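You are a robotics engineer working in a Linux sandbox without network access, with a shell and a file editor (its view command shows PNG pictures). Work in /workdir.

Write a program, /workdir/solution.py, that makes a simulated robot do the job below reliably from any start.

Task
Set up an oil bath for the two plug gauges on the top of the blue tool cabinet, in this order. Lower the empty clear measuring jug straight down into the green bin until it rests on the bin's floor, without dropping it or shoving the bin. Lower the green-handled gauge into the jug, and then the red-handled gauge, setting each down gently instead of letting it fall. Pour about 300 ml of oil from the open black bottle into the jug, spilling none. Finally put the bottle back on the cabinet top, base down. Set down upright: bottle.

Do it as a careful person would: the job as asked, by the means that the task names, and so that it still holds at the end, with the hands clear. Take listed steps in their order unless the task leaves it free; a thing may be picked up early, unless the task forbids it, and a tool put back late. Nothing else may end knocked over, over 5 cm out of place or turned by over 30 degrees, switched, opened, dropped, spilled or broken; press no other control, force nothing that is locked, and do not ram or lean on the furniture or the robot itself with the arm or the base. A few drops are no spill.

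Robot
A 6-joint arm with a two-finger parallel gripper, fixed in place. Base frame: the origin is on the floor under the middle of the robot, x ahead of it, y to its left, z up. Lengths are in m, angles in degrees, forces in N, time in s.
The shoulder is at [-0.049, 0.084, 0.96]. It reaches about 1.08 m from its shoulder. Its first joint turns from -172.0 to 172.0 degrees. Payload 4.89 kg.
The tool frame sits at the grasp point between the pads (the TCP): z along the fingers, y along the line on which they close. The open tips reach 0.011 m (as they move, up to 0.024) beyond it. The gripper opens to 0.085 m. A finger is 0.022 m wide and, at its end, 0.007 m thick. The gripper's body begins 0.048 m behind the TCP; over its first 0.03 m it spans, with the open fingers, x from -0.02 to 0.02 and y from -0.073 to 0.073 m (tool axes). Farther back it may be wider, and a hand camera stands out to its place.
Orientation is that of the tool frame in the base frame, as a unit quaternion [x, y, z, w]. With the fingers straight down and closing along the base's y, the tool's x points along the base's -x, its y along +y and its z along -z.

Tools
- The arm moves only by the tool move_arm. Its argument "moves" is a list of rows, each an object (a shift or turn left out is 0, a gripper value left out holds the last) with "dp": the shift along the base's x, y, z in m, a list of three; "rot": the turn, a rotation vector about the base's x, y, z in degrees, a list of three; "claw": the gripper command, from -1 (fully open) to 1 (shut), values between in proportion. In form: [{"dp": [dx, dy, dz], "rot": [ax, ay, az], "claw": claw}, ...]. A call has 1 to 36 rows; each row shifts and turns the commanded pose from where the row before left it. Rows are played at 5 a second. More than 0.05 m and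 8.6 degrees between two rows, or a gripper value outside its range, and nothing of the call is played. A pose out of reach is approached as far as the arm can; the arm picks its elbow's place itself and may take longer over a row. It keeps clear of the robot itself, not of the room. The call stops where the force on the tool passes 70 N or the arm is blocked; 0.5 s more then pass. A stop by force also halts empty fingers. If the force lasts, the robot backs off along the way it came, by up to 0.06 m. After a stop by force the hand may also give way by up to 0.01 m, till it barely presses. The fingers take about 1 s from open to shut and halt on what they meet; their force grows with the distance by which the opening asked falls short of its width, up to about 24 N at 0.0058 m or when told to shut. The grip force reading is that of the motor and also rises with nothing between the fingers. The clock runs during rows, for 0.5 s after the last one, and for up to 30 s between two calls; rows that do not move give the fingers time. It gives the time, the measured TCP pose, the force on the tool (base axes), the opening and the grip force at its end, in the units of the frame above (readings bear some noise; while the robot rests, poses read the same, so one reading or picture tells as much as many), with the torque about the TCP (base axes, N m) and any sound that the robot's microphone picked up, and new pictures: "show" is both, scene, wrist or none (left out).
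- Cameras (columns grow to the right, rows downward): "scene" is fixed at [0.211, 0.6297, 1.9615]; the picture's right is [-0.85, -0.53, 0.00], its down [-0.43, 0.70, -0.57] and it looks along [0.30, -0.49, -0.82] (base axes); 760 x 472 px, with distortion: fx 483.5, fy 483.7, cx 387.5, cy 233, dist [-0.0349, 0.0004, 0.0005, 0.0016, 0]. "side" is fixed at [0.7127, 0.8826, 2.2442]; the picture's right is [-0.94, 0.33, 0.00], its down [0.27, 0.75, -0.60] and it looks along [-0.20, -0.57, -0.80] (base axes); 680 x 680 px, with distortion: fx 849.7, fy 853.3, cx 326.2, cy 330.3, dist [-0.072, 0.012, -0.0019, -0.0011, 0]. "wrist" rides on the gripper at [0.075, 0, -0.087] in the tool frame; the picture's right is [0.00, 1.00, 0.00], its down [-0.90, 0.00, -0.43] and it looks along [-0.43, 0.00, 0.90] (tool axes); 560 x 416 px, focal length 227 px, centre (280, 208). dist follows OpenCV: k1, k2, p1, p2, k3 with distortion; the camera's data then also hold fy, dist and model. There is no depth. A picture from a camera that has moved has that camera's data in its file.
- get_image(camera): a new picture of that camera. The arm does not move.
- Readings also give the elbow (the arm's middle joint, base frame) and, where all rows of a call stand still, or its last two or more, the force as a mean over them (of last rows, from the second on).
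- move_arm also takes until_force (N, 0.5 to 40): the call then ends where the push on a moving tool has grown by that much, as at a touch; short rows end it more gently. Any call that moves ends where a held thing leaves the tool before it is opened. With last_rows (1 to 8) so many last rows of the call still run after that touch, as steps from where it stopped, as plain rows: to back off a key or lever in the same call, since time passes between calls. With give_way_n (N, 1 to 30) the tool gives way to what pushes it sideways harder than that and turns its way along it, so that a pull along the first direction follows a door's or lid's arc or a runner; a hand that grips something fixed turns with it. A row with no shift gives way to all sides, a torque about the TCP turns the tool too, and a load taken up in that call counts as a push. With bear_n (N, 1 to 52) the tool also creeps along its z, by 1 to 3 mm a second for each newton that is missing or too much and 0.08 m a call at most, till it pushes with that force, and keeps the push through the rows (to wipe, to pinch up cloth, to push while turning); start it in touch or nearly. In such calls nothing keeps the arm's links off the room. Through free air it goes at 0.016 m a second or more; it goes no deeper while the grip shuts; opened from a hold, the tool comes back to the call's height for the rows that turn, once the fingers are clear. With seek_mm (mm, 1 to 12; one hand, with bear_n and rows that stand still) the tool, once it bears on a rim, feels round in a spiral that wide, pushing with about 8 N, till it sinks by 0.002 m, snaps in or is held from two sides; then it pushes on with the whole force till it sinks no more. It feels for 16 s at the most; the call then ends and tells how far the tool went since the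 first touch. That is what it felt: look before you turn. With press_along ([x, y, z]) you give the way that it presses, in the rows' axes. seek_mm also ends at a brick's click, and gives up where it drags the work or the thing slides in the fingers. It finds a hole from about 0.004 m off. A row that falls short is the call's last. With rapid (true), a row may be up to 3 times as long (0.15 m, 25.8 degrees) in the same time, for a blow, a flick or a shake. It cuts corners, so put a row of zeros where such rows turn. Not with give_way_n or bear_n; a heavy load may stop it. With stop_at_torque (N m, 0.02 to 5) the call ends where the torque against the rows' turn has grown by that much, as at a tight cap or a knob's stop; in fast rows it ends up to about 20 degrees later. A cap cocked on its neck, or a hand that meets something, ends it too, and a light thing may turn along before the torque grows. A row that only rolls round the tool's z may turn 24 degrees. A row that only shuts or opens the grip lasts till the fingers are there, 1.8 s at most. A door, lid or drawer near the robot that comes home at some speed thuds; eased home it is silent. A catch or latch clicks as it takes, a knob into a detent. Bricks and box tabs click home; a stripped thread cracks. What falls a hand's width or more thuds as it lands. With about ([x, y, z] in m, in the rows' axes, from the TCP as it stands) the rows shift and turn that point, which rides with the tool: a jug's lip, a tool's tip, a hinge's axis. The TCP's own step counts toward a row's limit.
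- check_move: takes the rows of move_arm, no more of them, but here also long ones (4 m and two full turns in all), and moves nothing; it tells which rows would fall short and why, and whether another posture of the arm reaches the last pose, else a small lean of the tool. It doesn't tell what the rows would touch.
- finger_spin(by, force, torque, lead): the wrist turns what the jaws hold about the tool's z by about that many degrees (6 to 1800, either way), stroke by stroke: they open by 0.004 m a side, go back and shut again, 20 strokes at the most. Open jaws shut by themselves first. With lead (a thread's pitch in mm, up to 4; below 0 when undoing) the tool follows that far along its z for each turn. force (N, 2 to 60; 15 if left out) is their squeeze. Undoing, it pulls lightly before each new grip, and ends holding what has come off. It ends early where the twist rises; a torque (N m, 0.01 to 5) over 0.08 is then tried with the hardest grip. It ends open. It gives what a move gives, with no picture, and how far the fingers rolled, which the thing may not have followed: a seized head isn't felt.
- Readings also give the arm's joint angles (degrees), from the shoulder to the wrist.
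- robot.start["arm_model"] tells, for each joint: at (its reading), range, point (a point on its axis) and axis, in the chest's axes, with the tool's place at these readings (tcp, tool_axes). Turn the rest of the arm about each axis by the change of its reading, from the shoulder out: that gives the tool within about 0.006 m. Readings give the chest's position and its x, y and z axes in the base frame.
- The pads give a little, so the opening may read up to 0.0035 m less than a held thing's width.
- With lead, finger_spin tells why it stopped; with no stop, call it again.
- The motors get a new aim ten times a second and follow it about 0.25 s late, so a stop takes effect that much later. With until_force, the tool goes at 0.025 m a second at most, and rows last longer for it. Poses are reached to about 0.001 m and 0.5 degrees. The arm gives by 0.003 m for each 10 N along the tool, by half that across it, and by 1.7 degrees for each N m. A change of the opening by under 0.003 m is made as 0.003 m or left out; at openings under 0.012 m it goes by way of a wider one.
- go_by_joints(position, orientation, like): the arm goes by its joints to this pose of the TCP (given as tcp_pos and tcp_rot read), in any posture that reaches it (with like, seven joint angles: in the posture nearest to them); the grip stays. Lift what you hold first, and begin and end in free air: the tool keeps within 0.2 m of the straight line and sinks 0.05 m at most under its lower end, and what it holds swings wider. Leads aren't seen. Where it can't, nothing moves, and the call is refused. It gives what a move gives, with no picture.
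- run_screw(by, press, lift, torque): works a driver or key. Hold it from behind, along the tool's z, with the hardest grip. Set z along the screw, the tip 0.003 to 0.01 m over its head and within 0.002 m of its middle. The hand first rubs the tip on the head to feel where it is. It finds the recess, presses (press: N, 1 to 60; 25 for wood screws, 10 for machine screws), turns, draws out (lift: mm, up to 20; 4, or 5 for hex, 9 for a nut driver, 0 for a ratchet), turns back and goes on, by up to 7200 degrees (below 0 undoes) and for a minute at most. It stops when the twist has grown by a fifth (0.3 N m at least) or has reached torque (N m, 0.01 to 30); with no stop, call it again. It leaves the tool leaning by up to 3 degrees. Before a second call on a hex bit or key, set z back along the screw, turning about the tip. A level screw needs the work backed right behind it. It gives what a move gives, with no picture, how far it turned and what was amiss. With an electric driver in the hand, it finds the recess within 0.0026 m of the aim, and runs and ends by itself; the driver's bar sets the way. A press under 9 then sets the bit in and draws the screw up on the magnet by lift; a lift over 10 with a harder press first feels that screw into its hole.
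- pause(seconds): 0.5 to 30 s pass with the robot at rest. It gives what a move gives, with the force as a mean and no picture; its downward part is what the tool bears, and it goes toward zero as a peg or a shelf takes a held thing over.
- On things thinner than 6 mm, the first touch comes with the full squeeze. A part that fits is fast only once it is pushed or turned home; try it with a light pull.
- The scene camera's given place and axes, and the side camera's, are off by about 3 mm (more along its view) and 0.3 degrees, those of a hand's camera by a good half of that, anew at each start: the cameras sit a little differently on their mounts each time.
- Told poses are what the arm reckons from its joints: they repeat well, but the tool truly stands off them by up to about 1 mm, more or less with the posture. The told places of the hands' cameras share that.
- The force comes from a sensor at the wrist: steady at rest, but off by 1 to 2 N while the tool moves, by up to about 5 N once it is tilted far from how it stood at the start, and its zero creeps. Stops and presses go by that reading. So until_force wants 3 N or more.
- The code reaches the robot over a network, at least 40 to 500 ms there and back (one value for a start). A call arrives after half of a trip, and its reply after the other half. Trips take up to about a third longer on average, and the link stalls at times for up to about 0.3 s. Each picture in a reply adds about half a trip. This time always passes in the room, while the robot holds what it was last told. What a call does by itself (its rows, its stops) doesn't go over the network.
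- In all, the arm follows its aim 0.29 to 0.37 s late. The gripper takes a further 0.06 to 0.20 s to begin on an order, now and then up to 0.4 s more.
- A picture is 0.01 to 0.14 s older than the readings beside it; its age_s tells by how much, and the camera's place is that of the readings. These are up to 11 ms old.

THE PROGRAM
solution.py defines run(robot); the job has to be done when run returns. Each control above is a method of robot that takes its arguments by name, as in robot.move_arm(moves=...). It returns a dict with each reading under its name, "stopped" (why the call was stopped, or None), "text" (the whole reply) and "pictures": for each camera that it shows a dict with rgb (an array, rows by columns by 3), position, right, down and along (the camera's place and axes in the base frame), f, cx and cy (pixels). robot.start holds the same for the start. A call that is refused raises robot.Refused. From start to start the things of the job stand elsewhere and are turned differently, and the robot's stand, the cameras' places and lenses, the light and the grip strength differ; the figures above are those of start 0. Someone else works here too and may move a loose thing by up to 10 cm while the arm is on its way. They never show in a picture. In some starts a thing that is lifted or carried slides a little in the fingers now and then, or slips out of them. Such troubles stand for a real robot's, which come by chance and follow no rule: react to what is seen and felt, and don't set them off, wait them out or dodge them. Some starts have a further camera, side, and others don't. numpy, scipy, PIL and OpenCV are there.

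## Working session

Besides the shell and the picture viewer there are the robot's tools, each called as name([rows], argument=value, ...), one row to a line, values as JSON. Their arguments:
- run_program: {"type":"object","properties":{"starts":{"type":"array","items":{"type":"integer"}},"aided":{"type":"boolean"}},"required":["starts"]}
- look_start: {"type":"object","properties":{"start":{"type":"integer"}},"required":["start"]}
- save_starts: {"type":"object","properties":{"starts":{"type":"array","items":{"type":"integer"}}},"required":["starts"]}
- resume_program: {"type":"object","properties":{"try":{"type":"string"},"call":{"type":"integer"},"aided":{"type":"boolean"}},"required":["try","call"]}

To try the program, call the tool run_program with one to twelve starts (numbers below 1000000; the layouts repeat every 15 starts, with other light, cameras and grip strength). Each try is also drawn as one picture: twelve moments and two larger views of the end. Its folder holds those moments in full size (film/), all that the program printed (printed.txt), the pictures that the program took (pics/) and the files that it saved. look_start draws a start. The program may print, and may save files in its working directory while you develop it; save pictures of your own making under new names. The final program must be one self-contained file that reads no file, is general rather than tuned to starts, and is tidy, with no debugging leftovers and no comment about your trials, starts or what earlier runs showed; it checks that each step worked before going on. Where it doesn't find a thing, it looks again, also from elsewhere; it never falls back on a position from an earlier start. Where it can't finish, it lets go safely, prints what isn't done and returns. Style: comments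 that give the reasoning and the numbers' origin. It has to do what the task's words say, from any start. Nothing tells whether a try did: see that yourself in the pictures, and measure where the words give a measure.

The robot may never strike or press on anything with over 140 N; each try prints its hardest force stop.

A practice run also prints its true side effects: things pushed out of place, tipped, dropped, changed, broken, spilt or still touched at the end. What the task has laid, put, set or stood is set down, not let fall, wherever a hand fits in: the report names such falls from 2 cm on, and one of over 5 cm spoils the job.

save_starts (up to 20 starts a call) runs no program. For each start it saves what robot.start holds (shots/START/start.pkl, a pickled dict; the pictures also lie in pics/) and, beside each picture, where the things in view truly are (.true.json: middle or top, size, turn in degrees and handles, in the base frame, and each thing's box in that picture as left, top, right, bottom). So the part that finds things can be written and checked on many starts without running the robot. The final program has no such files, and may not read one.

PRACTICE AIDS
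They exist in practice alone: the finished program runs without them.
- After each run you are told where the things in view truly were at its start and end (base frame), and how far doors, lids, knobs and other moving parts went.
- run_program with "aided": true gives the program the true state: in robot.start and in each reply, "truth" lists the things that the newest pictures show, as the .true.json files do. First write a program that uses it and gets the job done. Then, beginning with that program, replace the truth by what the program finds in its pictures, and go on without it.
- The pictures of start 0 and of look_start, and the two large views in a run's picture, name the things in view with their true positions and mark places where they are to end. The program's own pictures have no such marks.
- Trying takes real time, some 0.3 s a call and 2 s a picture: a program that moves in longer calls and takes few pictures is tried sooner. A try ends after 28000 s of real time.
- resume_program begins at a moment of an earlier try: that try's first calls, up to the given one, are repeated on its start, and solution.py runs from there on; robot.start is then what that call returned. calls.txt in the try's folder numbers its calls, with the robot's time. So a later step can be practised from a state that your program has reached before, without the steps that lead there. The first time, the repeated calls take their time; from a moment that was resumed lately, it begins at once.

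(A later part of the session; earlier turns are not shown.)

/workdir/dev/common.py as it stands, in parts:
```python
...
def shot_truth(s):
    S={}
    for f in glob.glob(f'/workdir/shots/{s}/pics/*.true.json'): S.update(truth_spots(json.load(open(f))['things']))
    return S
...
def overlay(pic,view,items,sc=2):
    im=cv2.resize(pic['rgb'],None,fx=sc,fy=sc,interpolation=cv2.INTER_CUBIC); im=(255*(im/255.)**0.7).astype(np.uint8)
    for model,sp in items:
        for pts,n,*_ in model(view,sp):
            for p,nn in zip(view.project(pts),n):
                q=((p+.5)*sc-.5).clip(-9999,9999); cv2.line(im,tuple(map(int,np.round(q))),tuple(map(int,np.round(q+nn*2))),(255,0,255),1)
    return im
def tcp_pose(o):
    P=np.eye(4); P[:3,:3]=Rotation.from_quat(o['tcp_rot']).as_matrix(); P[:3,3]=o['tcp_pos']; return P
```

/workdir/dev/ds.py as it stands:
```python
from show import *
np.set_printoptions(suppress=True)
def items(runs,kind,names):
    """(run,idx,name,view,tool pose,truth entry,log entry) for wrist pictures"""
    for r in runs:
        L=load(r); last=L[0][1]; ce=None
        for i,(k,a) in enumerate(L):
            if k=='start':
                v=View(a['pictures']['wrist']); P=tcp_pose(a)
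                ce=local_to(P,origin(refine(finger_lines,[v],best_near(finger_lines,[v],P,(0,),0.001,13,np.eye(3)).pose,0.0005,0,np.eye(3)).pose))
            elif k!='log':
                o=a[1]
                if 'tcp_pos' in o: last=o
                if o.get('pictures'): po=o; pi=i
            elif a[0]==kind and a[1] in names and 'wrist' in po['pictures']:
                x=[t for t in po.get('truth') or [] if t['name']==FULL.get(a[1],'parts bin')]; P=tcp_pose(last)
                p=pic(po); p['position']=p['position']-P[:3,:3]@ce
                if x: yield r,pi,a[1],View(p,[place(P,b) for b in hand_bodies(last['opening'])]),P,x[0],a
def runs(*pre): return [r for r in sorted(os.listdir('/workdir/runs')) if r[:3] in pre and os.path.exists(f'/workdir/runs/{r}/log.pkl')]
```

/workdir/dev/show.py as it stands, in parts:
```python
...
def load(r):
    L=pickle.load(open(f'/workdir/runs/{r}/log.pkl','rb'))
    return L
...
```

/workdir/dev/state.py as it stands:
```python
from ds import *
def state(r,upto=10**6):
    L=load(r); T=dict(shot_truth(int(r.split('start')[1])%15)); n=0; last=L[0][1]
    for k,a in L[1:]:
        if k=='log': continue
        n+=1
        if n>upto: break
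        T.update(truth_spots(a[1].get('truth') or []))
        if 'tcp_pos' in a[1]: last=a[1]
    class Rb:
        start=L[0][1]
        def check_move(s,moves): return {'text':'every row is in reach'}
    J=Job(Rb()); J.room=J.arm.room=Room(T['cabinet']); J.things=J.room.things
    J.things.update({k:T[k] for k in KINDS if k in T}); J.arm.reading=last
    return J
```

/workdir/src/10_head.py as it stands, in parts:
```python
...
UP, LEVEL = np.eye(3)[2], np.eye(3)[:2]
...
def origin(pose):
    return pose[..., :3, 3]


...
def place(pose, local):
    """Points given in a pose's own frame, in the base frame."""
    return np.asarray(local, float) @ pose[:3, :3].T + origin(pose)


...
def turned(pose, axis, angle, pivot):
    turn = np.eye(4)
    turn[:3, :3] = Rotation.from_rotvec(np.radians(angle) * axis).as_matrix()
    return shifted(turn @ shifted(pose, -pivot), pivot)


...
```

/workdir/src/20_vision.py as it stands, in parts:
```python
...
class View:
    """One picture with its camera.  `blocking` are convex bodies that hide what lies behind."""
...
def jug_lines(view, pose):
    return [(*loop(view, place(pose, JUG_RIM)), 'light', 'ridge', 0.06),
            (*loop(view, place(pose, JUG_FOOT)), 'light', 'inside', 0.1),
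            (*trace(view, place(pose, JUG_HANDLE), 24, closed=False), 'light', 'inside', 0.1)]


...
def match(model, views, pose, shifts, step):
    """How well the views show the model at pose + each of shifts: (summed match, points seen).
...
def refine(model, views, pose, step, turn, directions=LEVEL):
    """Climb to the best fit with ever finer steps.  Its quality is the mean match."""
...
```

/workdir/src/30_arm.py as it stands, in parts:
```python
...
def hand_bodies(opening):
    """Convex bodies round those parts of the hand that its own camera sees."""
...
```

View /workdir/dev/m.png

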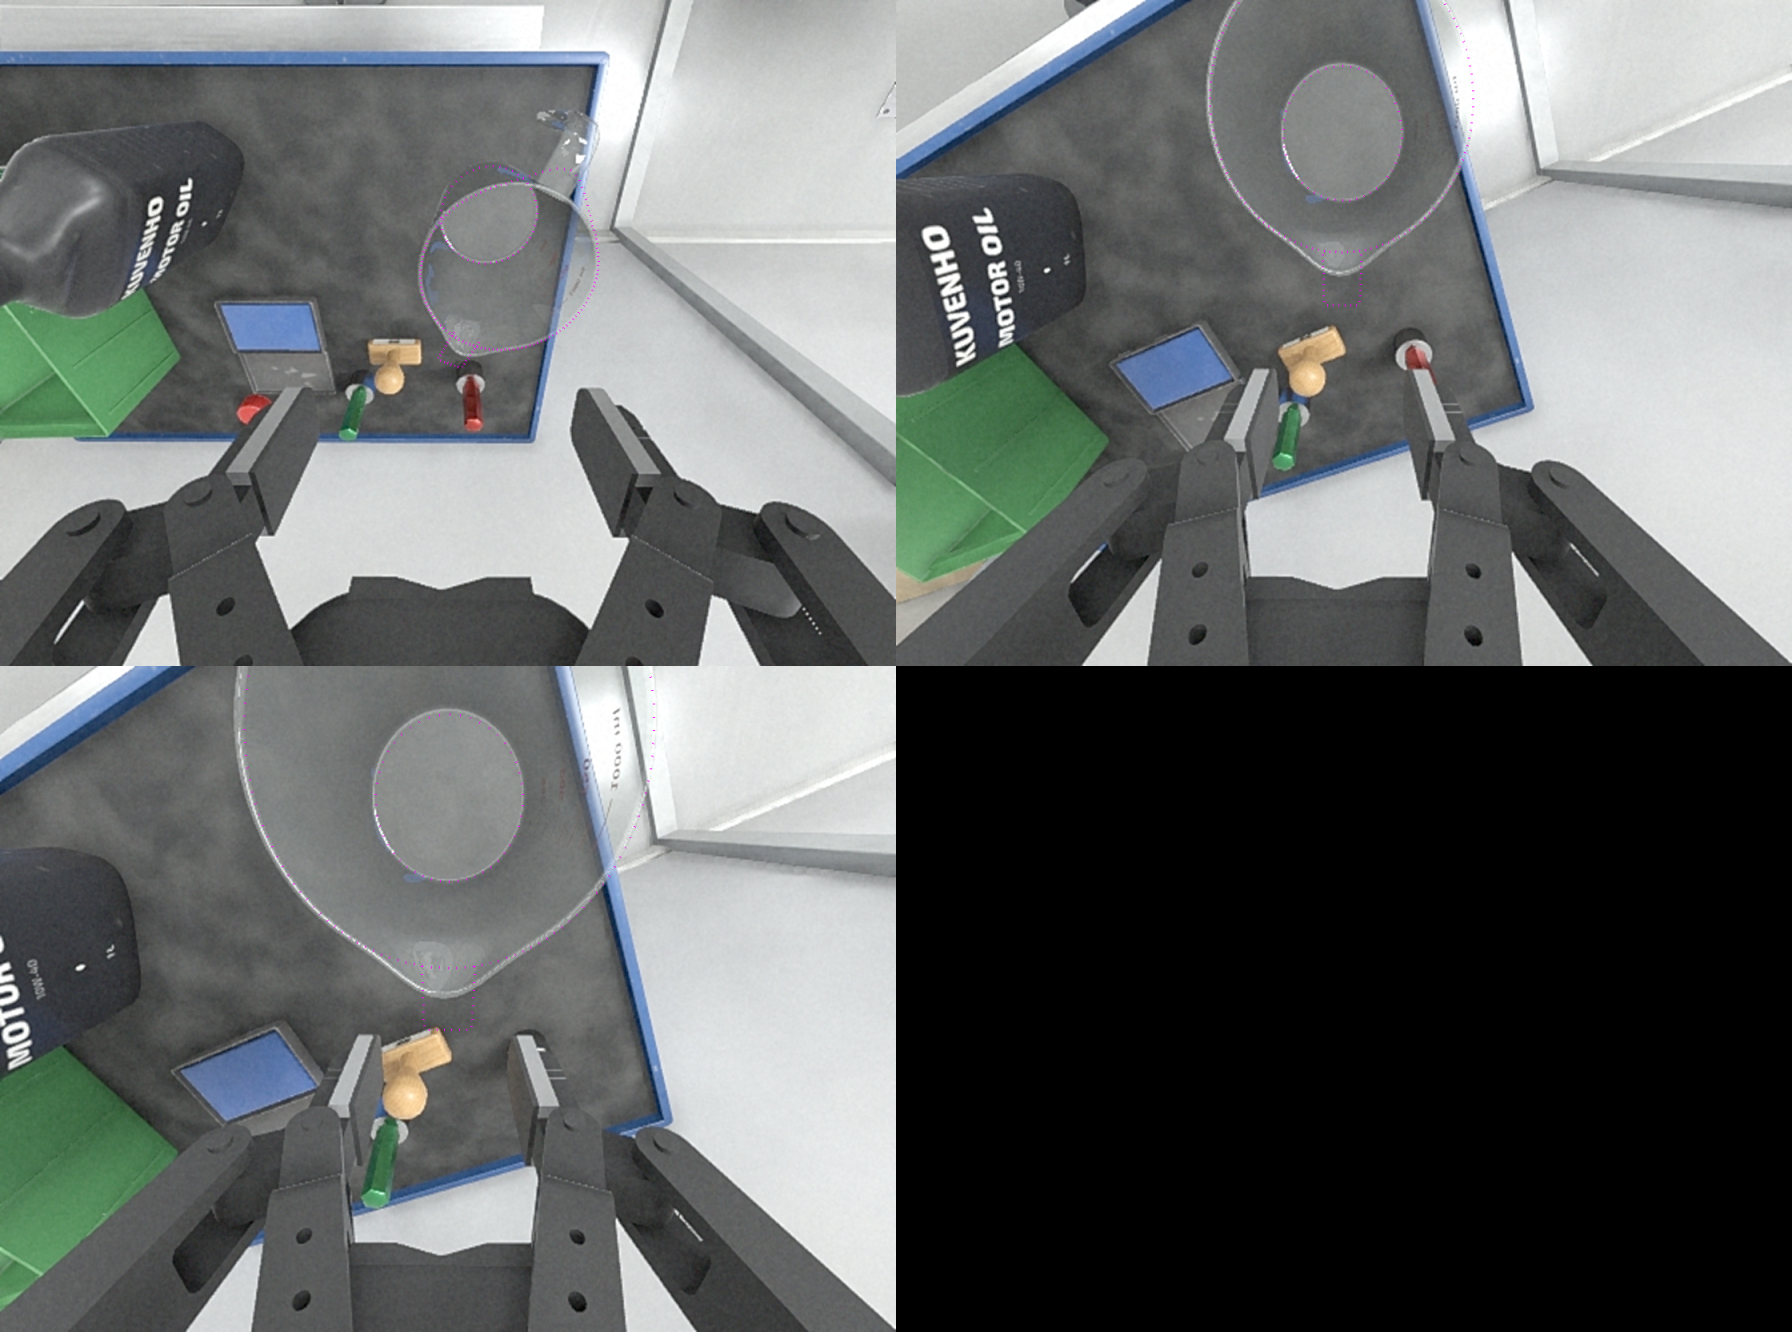

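```bash
cd /workdir; cat > dev/t24.py <<'E'
from state import *
r='020_start7'; L=load(r); ce=[a[1] for kk,a in L if kk=='log' and a[0]=='camera'][0]; T=shot_truth(7)['jug']
for i,(k,a) in enumerate(L[:26]):
    if k in('log','start'): continue
    if 'tcp_rot' in a[1]: last=a[1]
    if k=='get_image' and 'wrist' in a[1]['pictures'] and i>4:
        P=tcp_pose(last); p=pic(a[1]); p['position']=np.array(p['position'])-P[:3,:3]@ce
        v=View(p,[place(P,b) for b in hand_bodies(last['opening'])])
        for turn in (0,180):
            f=refine(jug_lines,[v],turned(T,UP,turn,origin(T)),.001,2)
            parts=[match(lambda vv,pp:[l],[v],f.pose,np.zeros((1,3)),.0005) for l in jug_lines(v,f.pose)]
            sp=match(lambda vv,pp:[(jug_lines(vv,pp)[0][0][50:71],jug_lines(vv,pp)[0][1][50:71],'light','ridge',.06)],[v],f.pose,np.zeros((1,3)),.0005)
            print(i,turn,'%.1f'%f.total,['%.1f/%d'%(t[0],s[0]) for t,s in parts+[sp]],err('jug',f.pose,T))
        if i==16: cv2.imwrite('dev/m.png',overlay(p,v,[(jug_lines,T)],6)[330:1450,1500:2300,::-1])
E
python dev/t24.py
```

```text
7 0 76.1 ['58.2/120', '9.8/48', '8.1/24', '7.3/21'] jug(-2.0 +2.0 +0.0)
7 180 64.5 ['44.7/120', '14.7/48', '5.1/24', '2.0/21'] jug(-1.0 +2.0 +179.0)
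10 0 71.1 ['36.4/120', '28.7/48', '6.0/24', '4.6/21'] jug(-1.0 +2.5 -3.0)
10 180 72.9 ['37.1/120', '30.4/48', '5.4/24', '1.7/21'] jug(-0.5 +2.0 -178.0)
13 0 55.0 ['19.0/60', '36.0/48', '0.0/0', '6.4/21'] jug(+0.0 +4.0 -1.0)
13 180 56.4 ['16.4/62', '36.2/48', '3.8/24', '0.0/0'] jug(+1.5 +3.5 -180.0)
16 0 77.6 ['58.9/120', '12.8/48', '6.0/24', '6.1/21'] jug(-1.5 +1.5 -1.0)
16 180 70.5 ['44.4/120', '17.4/48', '8.7/24', '2.0/21'] jug(-0.5 +1.0 -179.0)
21 0 61.4 ['46.6/90', '14.8/48', '0.0/0', '7.8/21'] jug(-1.5 +1.5 +3.0)
21 180 59.8 ['40.6/91', '15.8/48', '3.4/24', '0.0/0'] jug(-1.0 +1.0 +178.0)
24 0 36.2 ['31.2/77', '5.0/48', '0.0/0', '5.2/21'] jug(-0.5 +0.5 -4.0)
24 180 39.3 ['29.6/78', '8.5/48', '1.2/24', '0.0/0'] jug(+0.0 +0.5 +179.0)
```

View /workdir/dev/m.png

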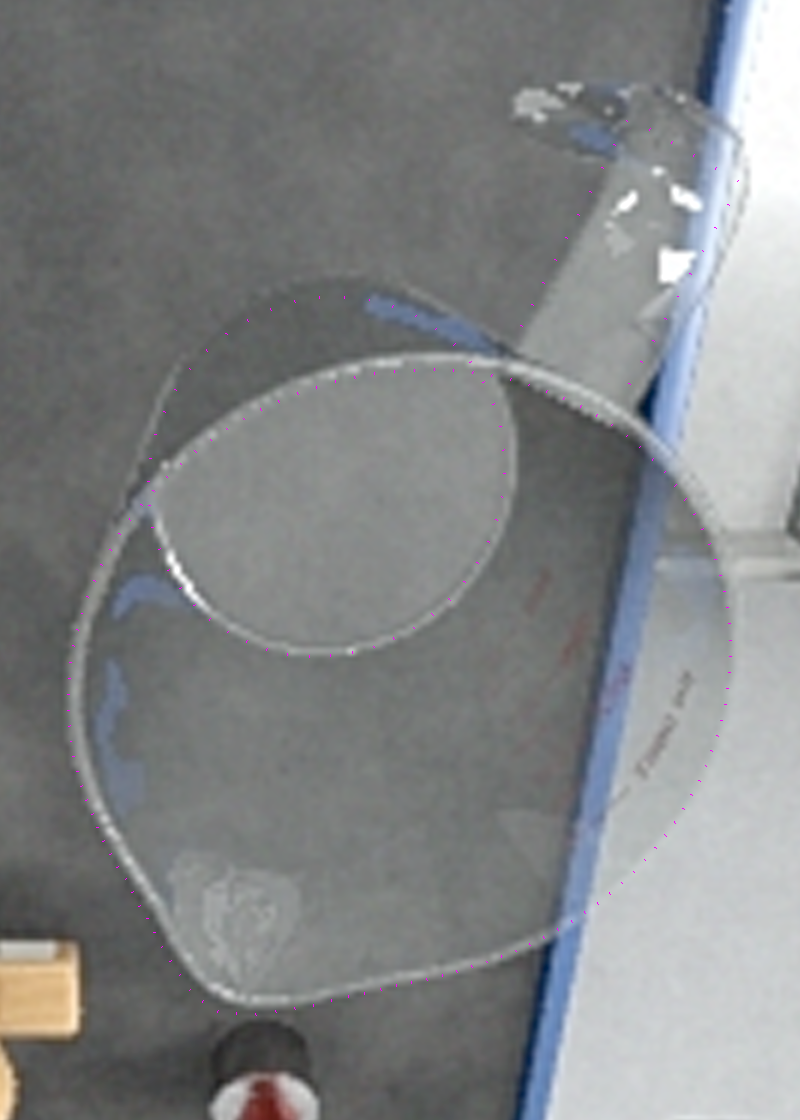

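```bash
cd /workdir && wc -l src/*.py && cat src/10_head.py && cat dev/ed.py dev/build.sh
```

```text
  104 src/10_head.py
  398 src/20_vision.py
  329 src/30_arm.py
  572 src/40_job.py
 1403 total
"""Set up an oil bath: jug into the bin, two gauges into the jug, 300 ml of oil, bottle back.

Things are found by fitting their outlines to the pictures, and looked at again just before the
hand gets to them.  Each move is tried on a sphere model of the arm first, each set-down ends at
a felt touch, and the oil is weighed out with the wrist's force sensor.

Units are m, degrees, N and s.  A "pose" is a 4 by 4 matrix in the base frame; a thing's own
origin is the middle of its underside.
"""
from dataclasses import dataclass, field

import cv2
import numpy as np
from scipy.spatial.transform import Rotation

# Sizes of the furniture and the things, measured in calibrated pictures of them.
TOP = 0.96                     # the mat on the cabinet, above the floor
MAT = (0.218, 0.328)           # its half depth and half width, inside the blue lip
WALL = 0.235                   # from the mat's middle to the wall behind it
SHELF = 0.435                  # from the mat's middle to the shelving on its right
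BIN = (0.1175, 0.075, 0.125)   # half length, half width, height; its x points to the low front
FLOOR = 0.004                  # thickness of the bin's floor, and of the jug's
JUG_R, JUG_H = 0.0585, 0.145   # the jug's rim; its x points to the handle
JUG_FOOT_R, SPOUT_R, HANDLE_R = 0.047, 0.073, 0.101
JUG_FLOOR_R, JUG_SLOPE = 0.046, 0.085  # inside: radius of the floor, and its growth with height
JUG_MARKS = (0.0025, 0.0383, 0.054, 0.0685, 0.096), (0, 250, 375, 500, 750)  # heights, ml
GAUGE_H, GAUGE_R = 0.097, 0.0091  # the six-sided handle: between its flats and its corners
PLUG_H, PLUG_R = 0.029, 0.0174
BOTTLE_H, NECK_R = 0.213, 0.016  # its x lies along the wide side
# Cross sections of the bottle: height, half width, half thickness, power of the superellipse.
BOTTLE = [(0.004, 0.0575, 0.028, 5.0), (0.147, 0.059, 0.0288, 4.5), (0.155, 0.0565, 0.0285, 4.3),
          (0.163, 0.0535, 0.0252, 3.9), (0.173, 0.0435, 0.0222, 3.2), (0.183, 0.0345, 0.0235, 2.5),
          (0.190, 0.0236, 0.0216, 2.8), (0.197, 0.018, 0.018, 2.0), (BOTTLE_H, NECK_R, NECK_R, 2.0)]

UP, LEVEL = np.eye(3)[2], np.eye(3)[:2]


class Trouble(Exception):
    """A step cannot be finished."""


# ---------------------------------------------------------------- geometry

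def unit(yaw):
    """Level unit vector, or an array of them."""
    yaw = np.radians(yaw)
    return np.stack([np.cos(yaw), np.sin(yaw), np.zeros_like(yaw)], -1)


def bearing(v):
    return np.degrees(np.arctan2(v[..., 1], v[..., 0]))


def wrap(angle):
    return (angle + 180) % 360 - 180


def upright(position, yaw):
    pose = np.eye(4)
    pose[:3] = np.array([unit(yaw), unit(yaw + 90), UP, position]).T
    return pose


def origin(pose):
    return pose[..., :3, 3]


def yaw_of(pose):
    return bearing(pose[:3, 0])


def place(pose, local):
    """Points given in a pose's own frame, in the base frame."""
    return np.asarray(local, float) @ pose[:3, :3].T + origin(pose)


def local_to(pose, points):
    return (np.asarray(points, float) - origin(pose)) @ pose[:3, :3]


def shifted(pose, shift):
    pose = pose.copy()
    pose[:3, 3] += shift
    return pose


def turned(pose, axis, angle, pivot):
    turn = np.eye(4)
    turn[:3, :3] = Rotation.from_rotvec(np.radians(angle) * axis).as_matrix()
    return shifted(turn @ shifted(pose, -pivot), pivot)


def apart(a, b):
    """Level distance between two poses."""
    return float(np.hypot(*(origin(a) - origin(b))[:2]))


def ring(a, b, z, count=24, power=2.0):
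    """A level superellipse, anticlockwise: an ellipse at power 2, boxier above."""
    t = np.arange(count) * 2 * np.pi / count
    c, s = np.cos(t), np.sin(t)
    return np.stack([a * np.sign(c) * abs(c) ** (2 / power),
                     b * np.sign(s) * abs(s) ** (2 / power), np.full(count, z)], 1)

def sub(f,a,b):
    s=open(f).read(); assert s.count(a)==1,(f,a,s.count(a)); open(f,'w').write(s.replace(a,b))
def between(f,a,b,new):
    s=open(f).read(); i=s.index(a); j=s.index(b,i); open(f,'w').write(s[:i]+new+s[j:])
H='src/10_head.py'; V='src/20_vision.py'; A='src/30_arm.py'; J='src/40_job.py'
cd /workdir; cat src/*.py dev/wrap.py "$@" > solution.py; python -c "import ast;ast.parse(open('solution.py').read())"
```

```bash
cd /workdir && cat src/20_vision.py
```

```text
# ---------------------------------------------------------------- pictures

class View:
    """One picture with its camera.  `blocking` are convex bodies that hide what lies behind."""

    def __init__(self, picture, blocking=()):
        self.eye = np.array(picture['position'], float)
        self.axes = np.array([picture[k] for k in ('right', 'down', 'along')], float)
        self.f = np.array([picture['f'], picture.get('fy', picture['f'])], np.float32)
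        self.centre = np.array([picture['cx'], picture['cy']], np.float32) - 0.5
        self.dist = [float(k) for k in picture.get('dist', ())]
        rgb = picture['rgb'].astype(np.float32)
        # Walls, floor and mat are grey, so the median pixel's tint is the colour cast.
        tints = ((rgb + 5) / (rgb.mean(2, keepdims=True) + 5))[::4, ::4].reshape(-1, 3)
        r, g, b = cv2.split(rgb / np.median(tints, 0))
        colours = {'green': g - np.maximum(r, b), 'red': r - 2 * np.maximum(g, b) + np.minimum(g, b),
                   'blue': b - r, 'yellow': np.minimum(r, g) - b}
        self.maps = {name: np.maximum(values, 0) for name, values in colours.items()}
        # The logarithm makes dark-on-dark edges count; the offset keeps the grain down.
        self.maps['light'] = np.log((r + g + b) / 3 + 15)
        self.maps['peak'] = np.log(np.maximum(np.maximum(r, g), b) + 15)
        self.blurred = {}
        self.open = np.ones(r.shape, np.float32)
        for body in blocking:
            self.hide(body)

    def hide(self, body):
        body = body[(body - self.eye) @ self.axes[2] > 0.01]
        if len(body) > 2:
            hull = cv2.convexHull(self.project(body).clip(-3000, 3000).astype(np.int32))
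            cv2.fillConvexPoly(self.open, hull, 0)

    def project(self, points):
        c = (points - self.eye).astype(np.float32) @ self.axes.T.astype(np.float32)
        xy = c[..., :2] / np.maximum(c[..., 2:], 0.005)
        if self.dist:
            k1, k2, p1, p2, k3 = self.dist
            xy = xy.clip(-1.3, 1.3)  # the lens polynomial folds back far outside the picture
            x, y = xy[..., 0], xy[..., 1]
            rr = x * x + y * y
            gain = 1 + rr * (k1 + rr * (k2 + rr * k3))
            xy = np.stack([x * gain + 2 * p1 * x * y + p2 * (rr + 2 * x * x),
                           y * gain + 2 * p2 * x * y + p1 * (rr + 2 * y * y)], -1)
        return xy * self.f + self.centre

    def pixels_per_m(self, point):
        return float(self.f[0]) / max((point - self.eye) @ self.axes[2], 0.05)

    def sample(self, name, blur, pixels):
        if (name, blur) not in self.blurred:
            self.blurred[name, blur] = cv2.GaussianBlur(self.maps[name], (0, 0), blur)
        return cv2.remap(self.blurred[name, blur], pixels, None, cv2.INTER_LINEAR,
                         borderMode=cv2.BORDER_REPLICATE)

    def shows(self, pixels):
        return cv2.remap(self.open, pixels, None, cv2.INTER_NEAREST)


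def trace(view, corners, count, closed=True):
    """Evenly spread points on a line through corners, and its normals in the picture.

    The normals point outward where the line runs anticlockwise as the camera sees it.
    """
    if closed:
        corners = np.vstack([corners, corners[:1]])
    steps = np.diff(view.project(corners), axis=0)
    lengths = np.hypot(*steps.T) + 1e-6
    ends = np.cumsum(lengths)
    at = (np.arange(count) + 0.5) / count * ends[-1]
    i = np.searchsorted(ends, at)
    part = ((ends[i] - at) / lengths[i])[:, None]
    normals = steps[i, ::-1] / lengths[i, None] * (-1, 1)
    return corners[i] * part + corners[i + 1] * (1 - part), normals.astype(np.float32)


def loop(view, points):
    """Like trace, for a closed line whose points are given."""
    pixels = view.project(points)
    steps = np.roll(pixels, -1, 0) - np.roll(pixels, 1, 0)
    return points, steps[:, ::-1] * np.float32((-1, 1)) / (np.hypot(*steps.T)[:, None] + 1e-6)


def silhouette(view, body, count):
    order = cv2.convexHull(view.project(body), clockwise=True, returnPoints=False)[:, 0]
    return trace(view, body[order], count)


# A model gives a thing's lines in a view as (points, normals, map, kind, contrast), where kind
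# is "inside" (the map is higher within), "ridge" (a thin bright line) or "black".  contrast is the
# step in that map that counts as half a match.

def cabinet_lines(view, pose):
    a, b = MAT
    corners = [(a, b, 0.005), (a, -b, 0.005), (-a, -b, 0.005), (-a, b, 0.005)]
    return [(*trace(view, place(pose, corners), 160), 'blue', 'inside', 15)]


def bin_lines(view, pose):
    a, b, h = BIN
    # The walls lean out by 4 mm.  The front one is cut down to 0.075 between two posts.
    body = [(x * (a - d), y * (b - d), z) for x in (1, -1) for y in (1, -1)
            for z, d in ((0.0, 0.004), (h, 0.0))]
    notch = [(a, y * (b - 0.012), z) for y, z in ((-1, h), (-1, 0.075), (1, 0.075), (1, h))]
    points, normals = silhouette(view, place(pose, body), 120)
    p = local_to(pose, points)
    gap = (p[:, 0] > a - 0.001) & (abs(p[:, 1]) < b - 0.012) & (p[:, 2] > h - 0.001)
    lines = [(points[~gap], normals[~gap], 'green', 'inside', 15)]
    if gap.any():
        cut, across = trace(view, place(pose, notch), int(gap.sum()), closed=False)
        outward = np.sign(across[len(across) // 2] @ normals[gap][0])
        lines.append((cut, across * outward, 'green', 'inside', 15))
    rim = [(x * (a - 0.0015), y * (b - 0.0015), h) for x, y in ((1, 1), (-1, 1), (-1, -1), (1, -1))]
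    return lines + [(*trace(view, place(pose, rim), 60, closed=False), 'light', 'ridge', 0.06)]


def jug_rim():
    """The rim is round but for the spout, which rises out of it over 45 degrees either side."""
    t = np.arange(0.0, 360.0, 3.0)
    spout = np.interp(abs(t - 180), (0, 5, 10, 20, 30, 45), (1, 0.9, 0.68, 0.3, 0.09, 0))
    return unit(t) * (JUG_R + (SPOUT_R - JUG_R) * spout)[:, None] + JUG_H * UP


JUG_RIM, JUG_FOOT = jug_rim(), ring(JUG_FOOT_R, JUG_FOOT_R, 0.003, 48)
JUG_HANDLE = np.array([(0.062, -0.0105, 0.13), (0.096, -0.0105, 0.125),
                       (0.096, 0.0105, 0.125), (0.062, 0.0105, 0.13)])


def jug_lines(view, pose):
    return [(*loop(view, place(pose, JUG_RIM)), 'light', 'ridge', 0.06),
            (*loop(view, place(pose, JUG_FOOT)), 'light', 'inside', 0.1),
            (*trace(view, place(pose, JUG_HANDLE), 24, closed=False), 'light', 'inside', 0.1)]


BOTTLE_RINGS = [ring(a, b, z, 32, power) for z, a, b, power in BOTTLE]
# The bottle has a waist at the shoulder and at the neck; these three pieces are each convex.
BOTTLE_PIECES = [np.vstack(rings) for rings in (BOTTLE_RINGS[:5], BOTTLE_RINGS[4:8], BOTTLE_RINGS[7:])]


def bottle_lines(view, pose):
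    pieces = [place(pose, piece) for piece in BOTTLE_PIECES]
    hulls = [cv2.convexHull(view.project(piece)) for piece in pieces]
    lines = []
    for i, count in enumerate((90, 40, 30)):
        points, normals = silhouette(view, pieces[i], count)
        # The dark mouth shows against the body; other edges only where no piece lies behind.
        free = local_to(pose, points)[:, 2] > BOTTLE_H - 0.001
        for j, pixel in enumerate((view.project(points) + 2 * normals).tolist()):
            free[j] |= all(cv2.pointPolygonTest(hull, pixel, False) < 0 for hull in hulls)
        lines.append((points[free], normals[free], 'peak', 'black', 0.12))
    return lines


GAUGE_HANDLE = np.vstack([ring(r, r, z, 12) for r, z in
                          ((GAUGE_R, PLUG_H), (GAUGE_R, GAUGE_H - 0.003), (GAUGE_R - 0.003, GAUGE_H))])
PLUG_TOP = ring(PLUG_R, PLUG_R, PLUG_H)


def gauge_model(colour):
    """The coloured handle on its bright steel plug."""
    def lines(view, pose):
        return [(*silhouette(view, place(pose, GAUGE_HANDLE), 48), colour, 'inside', 20),
                (*loop(view, place(pose, PLUG_TOP)), 'light', 'inside', 0.3)]
    return lines


STAMP_KNOB = np.vstack([ring(0.015 * np.cos(t), 0.015 * np.cos(t), 0.063 + 0.015 * np.sin(t), 10)
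                        for t in np.linspace(-1.3, 1.3, 6)])


def stamp_lines(view, pose):
    """The wooden knob of the rubber stamp, the only tall piece of the clutter."""
    return [(*silhouette(view, place(pose, STAMP_KNOB), 24), 'yellow', 'inside', 12)]


def finger_lines(view, pose):
    """The light edges of the two open fingers, in the tool's frame."""
    return [(*silhouette(view, place(pose, [(0.011, side * y, z) for y in (0.0441, 0.0492)
                                            for z in (-0.0271, 0.007)]), 40), 'light', 'inside', 0.2)
            for side in (1, -1)]


def oil_model(height):
    """The far edge of an oil surface at this height, which shows through the jug's mouth."""
    def lines(view, pose):
        radius = JUG_FLOOR_R + height * JUG_SLOPE
        points, normals = loop(view, place(pose, ring(radius, radius, height, 96)))
        far = abs(wrap(bearing(points - origin(pose)) - bearing(origin(pose) - view.eye))) < 60
        return [(points[far], normals[far], 'yellow', 'inside', 15)]
    return lines


def match(model, views, pose, shifts, step):
    """How well the views show the model at pose + each of shifts: (summed match, points seen).

    A point's match lies between -1 and 1.  `step`, the spacing of the shifts, sets how far from
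    a line the picture is sampled.
    """
    total, seen = np.zeros(len(shifts)), np.zeros(len(shifts))
    for view in views:
        step_px = step * view.pixels_per_m(place(pose, (0, 0, 0.1)))
        blur = max(0.7, round(0.6 * step_px) / 2)
        for points, normals, name, kind, contrast in model(view, pose):
            if not len(points):
                continue
            reach = normals * np.float32(max(1.7 if kind == 'ridge' else 1.3, 0.7 * step_px))
            pixels = view.project(points + shifts[:, None])
            inner, outer = (view.sample(name, blur, p) for p in (pixels - reach, pixels + reach))
            rise = inner - outer
            if kind != 'inside':
                crest = view.sample(name, blur, pixels) - (inner + outer) / 2
                if kind == 'ridge':
                    rise = np.maximum(crest - abs(rise) / 4, 0)
                else:
                    # Black and glossy: its edge may be darker or brighter than what lies behind,
                    # but it is even along its length, and within it is dark.
                    lengthways = reach[:, ::-1] * np.float32((1, -1))
                    uneven = view.sample(name, blur, pixels + lengthways) - view.sample(name, blur, pixels - lengthways)
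                    within = view.sample(name, blur, pixels - 2 * reach)
                    rise = (np.maximum(abs(rise), 2 * crest) - abs(uneven)) * ((4.9 - within) / 0.4).clip(0, 1)
            shown = view.shows(pixels)
            total += (shown * rise / (abs(rise) + contrast)).sum(1)
            seen += shown.sum(1)
    return total, seen


@dataclass(order=True)
class Fit:
    total: float
    seen: float
    pose: np.ndarray = field(compare=False)
    quality: float = field(compare=False, default=0.0)


def grid(step, count, directions):
    """Shifts on a square grid, count of them along each of the directions."""
    k = (np.arange(count) - (count - 1) / 2) * step
    return np.stack(np.meshgrid(*[k] * len(directions)), -1).reshape(-1, len(directions)) @ directions


def best_near(model, views, pose, angles, step, count, directions=LEVEL):
    """The best fit among some turns about the vertical and a grid of shifts."""
    shifts, fits = grid(step, count, directions), []
    for angle in angles:
        trial = turned(pose, UP, angle, origin(pose))
        total, seen = match(model, views, trial, shifts, step)
        i = int(total.argmax())
        fits.append(Fit(total[i], seen[i], shifted(trial, shifts[i])))
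    return max(fits)


def refine(model, views, pose, step, turn, directions=LEVEL):
    """Climb to the best fit with ever finer steps.  Its quality is the mean match."""
    while True:
        for _ in range(4):
            fit = best_near(model, views, pose, (0, -turn, turn) if turn else (0,), step, 5, directions)
            change, pose = abs(fit.pose - pose), fit.pose
            if change[:3, :3].max() < 1e-6 and change.max() < 1.5 * step:
                break
        if step < 0.0006:
            # What is mostly hidden must not pass on the strength of a few points.
            in_one_view = sum(len(line[0]) for line in model(views[0], pose))
            fit.quality = fit.total / max(fit.seen, 0.6 * in_one_view)
            return fit
        step, turn = step / 2, turn / 2


def fit_in_hand(model, view, tool, held):
    """Where a thing is now that was taken at `held`, and the quality of that fit.

    Between the pads it can only slide in their plane and turn about the line that joins them.  One
    view tells these apart poorly, so each 0.01 m of slide and each 10 degrees of turn have to buy
    a better match, by about as much as a change of background can feign.
    """
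    plane, angle, shift = tool[:3, [0, 2]].T, 0.0, np.zeros(3)
    for step, count, turns in ((0.003, 13, np.arange(-27, 28, 3)), (0.001, 5, np.arange(-2, 3))):
        shifts, fits = shift + grid(step, count, plane), []
        for turn in angle + turns:
            total, seen = match(model, [view], turned(held, tool[:3, 1], turn, origin(tool)), shifts, step)
            quality = total / np.maximum(seen, 20)
            score = quality - 6 * np.linalg.norm(shifts, axis=1) - 0.004 * abs(turn)
            fits.append((score.max(), turn, score.argmax(), quality[score.argmax()]))
        _, angle, i, quality = max(fits)
        shift = shifts[i]
    return shifted(turned(held, tool[:3, 1], angle, origin(tool)), shift), quality


CELL = 0.06


def search(kind, views, cells):
    """Best fit of an upright thing within the CELL-wide squares around the poses `cells`."""
    model, step = kind.model, kind.step
    rough = sorted((best_near(model, views, cell, kind.rough_yaws, step, int(np.ceil(CELL / step)))
                    for cell in cells), reverse=True)
    finer = sorted((best_near(model, views, fit.pose, kind.yaws, step / 2, 7) for fit in rough[:5]),
                   reverse=True)
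    fits = [refine(model, views, fit.pose, step / 2, kind.turn) for fit in finer[:2]]
    if kind.turn:
        # The spout, or the bin's low front, is a small part of the outline and only tells once
        # the rest fits: so all yaws are tried once more.
        again = best_near(model, views, max(fits).pose, np.arange(0, 360, 4), 0.001, 3)
        fits.append(refine(model, views, again.pose, 0.001, 2))
        fits.append(refine(model, views, turned(fits[-1].pose, UP, 180, origin(again.pose)), step, 0))
    return max(fits)


def cells_near(pose, along, across):
    return [shifted(pose, pose[:3, :3] @ (x * CELL, y * CELL, 0))
            for x in range(-along, along + 1) for y in range(-across, across + 1)]


def find_cabinet(views):
    """The dark mat inside its blue lip, sought in a map of the room at the height of the mat."""
    step, count = 0.008, 301
    k = (np.arange(count) - count // 2) * step
    plane = np.stack([*np.meshgrid(k, k), np.full((count, count), TOP + 0.005)], -1)
    blue, dark = np.zeros((2, count, count), np.float32)
    for view in views:
        pixels = view.project(plane)
        shown, light = view.shows(pixels), np.exp(view.sample('light', 1.0, pixels))
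        is_blue = (view.sample('blue', 1.0, pixels) / light / 0.4).clip(0, 1)
        blue += shown * is_blue
        dark += shown * (1 - is_blue) * ((130 - light) / 40).clip(-1, 1)
    near = plane[count // 2 - 55:count // 2 + 56, count // 2 - 55:count // 2 + 56]
    found = []
    for yaw in range(0, 180, 3):
        edge = (abs(local_to(upright(TOP * UP, yaw), near))[..., :2] - MAT).max(-1)
        lip, border, mat = (edge > -0.004) & (edge < 0.016), (edge > -0.03) & (edge < -0.008), edge < 0
        score = (cv2.filter2D(blue, -1, lip / lip.sum() - border / border.sum())
                 + cv2.filter2D(dark, -1, mat / mat.sum()))
        row, column = np.unravel_index(score.argmax(), score.shape)
        found.append((score.max(), k[column], k[row], yaw))
    _, x, y, yaw = max(found)
    # The cabinet faces the robot: its x is made to point away from it, to the wall.
    yaw += 0 if unit(yaw) @ (x, y, 0) > 0 else 180
    return refine(cabinet_lines, views, upright((x, y, TOP), yaw), step, 1.5)


def bare_mat(views, cabinet):
    """A test for level points: is the mat there seen to be free of flat clutter?"""
    step = 0.004
    xs, ys = np.arange(-MAT[0], MAT[0], step), np.arange(-MAT[1], MAT[1], step)
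    plane = place(cabinet, np.stack(np.broadcast_arrays(xs[:, None], ys, 0.005), -1))
    clean = np.zeros(plane.shape[:2], bool)
    for view in views:
        pixels = view.project(plane)
        peak = view.sample('peak', 1.0, pixels)
        # The mat's mottling and the shadows are soft; clutter has sharp edges or colour.
        rough = abs(peak - cv2.blur(peak, (5, 5))) > 0.09
        coloured = peak - view.sample('light', 1.0, pixels) > 0.2
        busy = (rough | coloured | (view.shows(pixels) == 0)).astype(np.uint8)
        clean |= cv2.dilate(busy, np.ones((7, 7), np.uint8)) == 0

    def test(points):
        index = np.round((local_to(cabinet, points)[:, :2] + MAT) / step).astype(int)
        return (index >= 3).all() and (index < np.array(clean.shape) - 3).all() and clean[tuple(index.T)].all()
    return test


@dataclass
class Kind:
    """What is known of a thing beforehand."""
    model: object
    step: float        # spacing of the rough search, about the width of its finest line
    rough_yaws: tuple
    yaws: tuple
    least: float       # the least quality that counts as found
    solids: list       # boxes with round corners: middle x, half length, half width, radius, height
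    shell: np.ndarray = None   # points on its surface, to keep clear of things when it is carried

    @property
    def turn(self):
        return 4.0 if len(self.yaws) > 1 else 0.0


def gauge_kind(colour):
    shell = np.vstack([ring(PLUG_R, PLUG_R, z, 8) for z in (0, PLUG_H, 0.06)])
    solids = [(0, 0, 0, PLUG_R, PLUG_H), (0, 0, 0, 0.0105, GAUGE_H)]
    return Kind(gauge_model(colour), 0.006, (0,), (0,), 0.28, solids, shell)


JUG_SHELL = np.vstack([ring(r, r, z, 16) for r, z in ((0.025, 0), (JUG_FOOT_R, 0), (0.053, 0.07))]
                      + [JUG_RIM[::6], JUG_HANDLE, (HANDLE_R, 0, 0.04)])
BOTTLE_SHELL = np.vstack([ring(0.0585, 0.029, z, 12, 5) for z in np.arange(0, 0.14, 0.025)]
                         + [points[::4] for points in BOTTLE_RINGS[1:]])
KINDS = {
    'bin': Kind(bin_lines, 0.012, range(0, 180, 15), range(0, 360, 10), 0.38, [(0, *BIN[:2], 0, BIN[2])]),
    'jug': Kind(jug_lines, 0.004, (0, 180), range(0, 360, 10), 0.27,
                [(0, 0, 0, 0.06, JUG_H), ((HANDLE_R - SPOUT_R) / 2, 0.075, 0, 0.012, JUG_H)], JUG_SHELL),
    'bottle': Kind(bottle_lines, 0.006, range(0, 180, 20), range(0, 180, 10), 0.35,
                   [(0, 0.049, 0.019, 0.01, 0.168), (0, 0.02, 0, 0.024, 0.19), (0, 0, 0, 0.018, 0.222)],
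                   BOTTLE_SHELL),
    'green': gauge_kind('green'),
    'red': gauge_kind('red'),
    'stamp': Kind(stamp_lines, 0.008, (0,), (0,), 0.35, [(0, 0, 0, 0.035, 0.03), (0, 0, 0, 0.016, 0.078)]),
}
```

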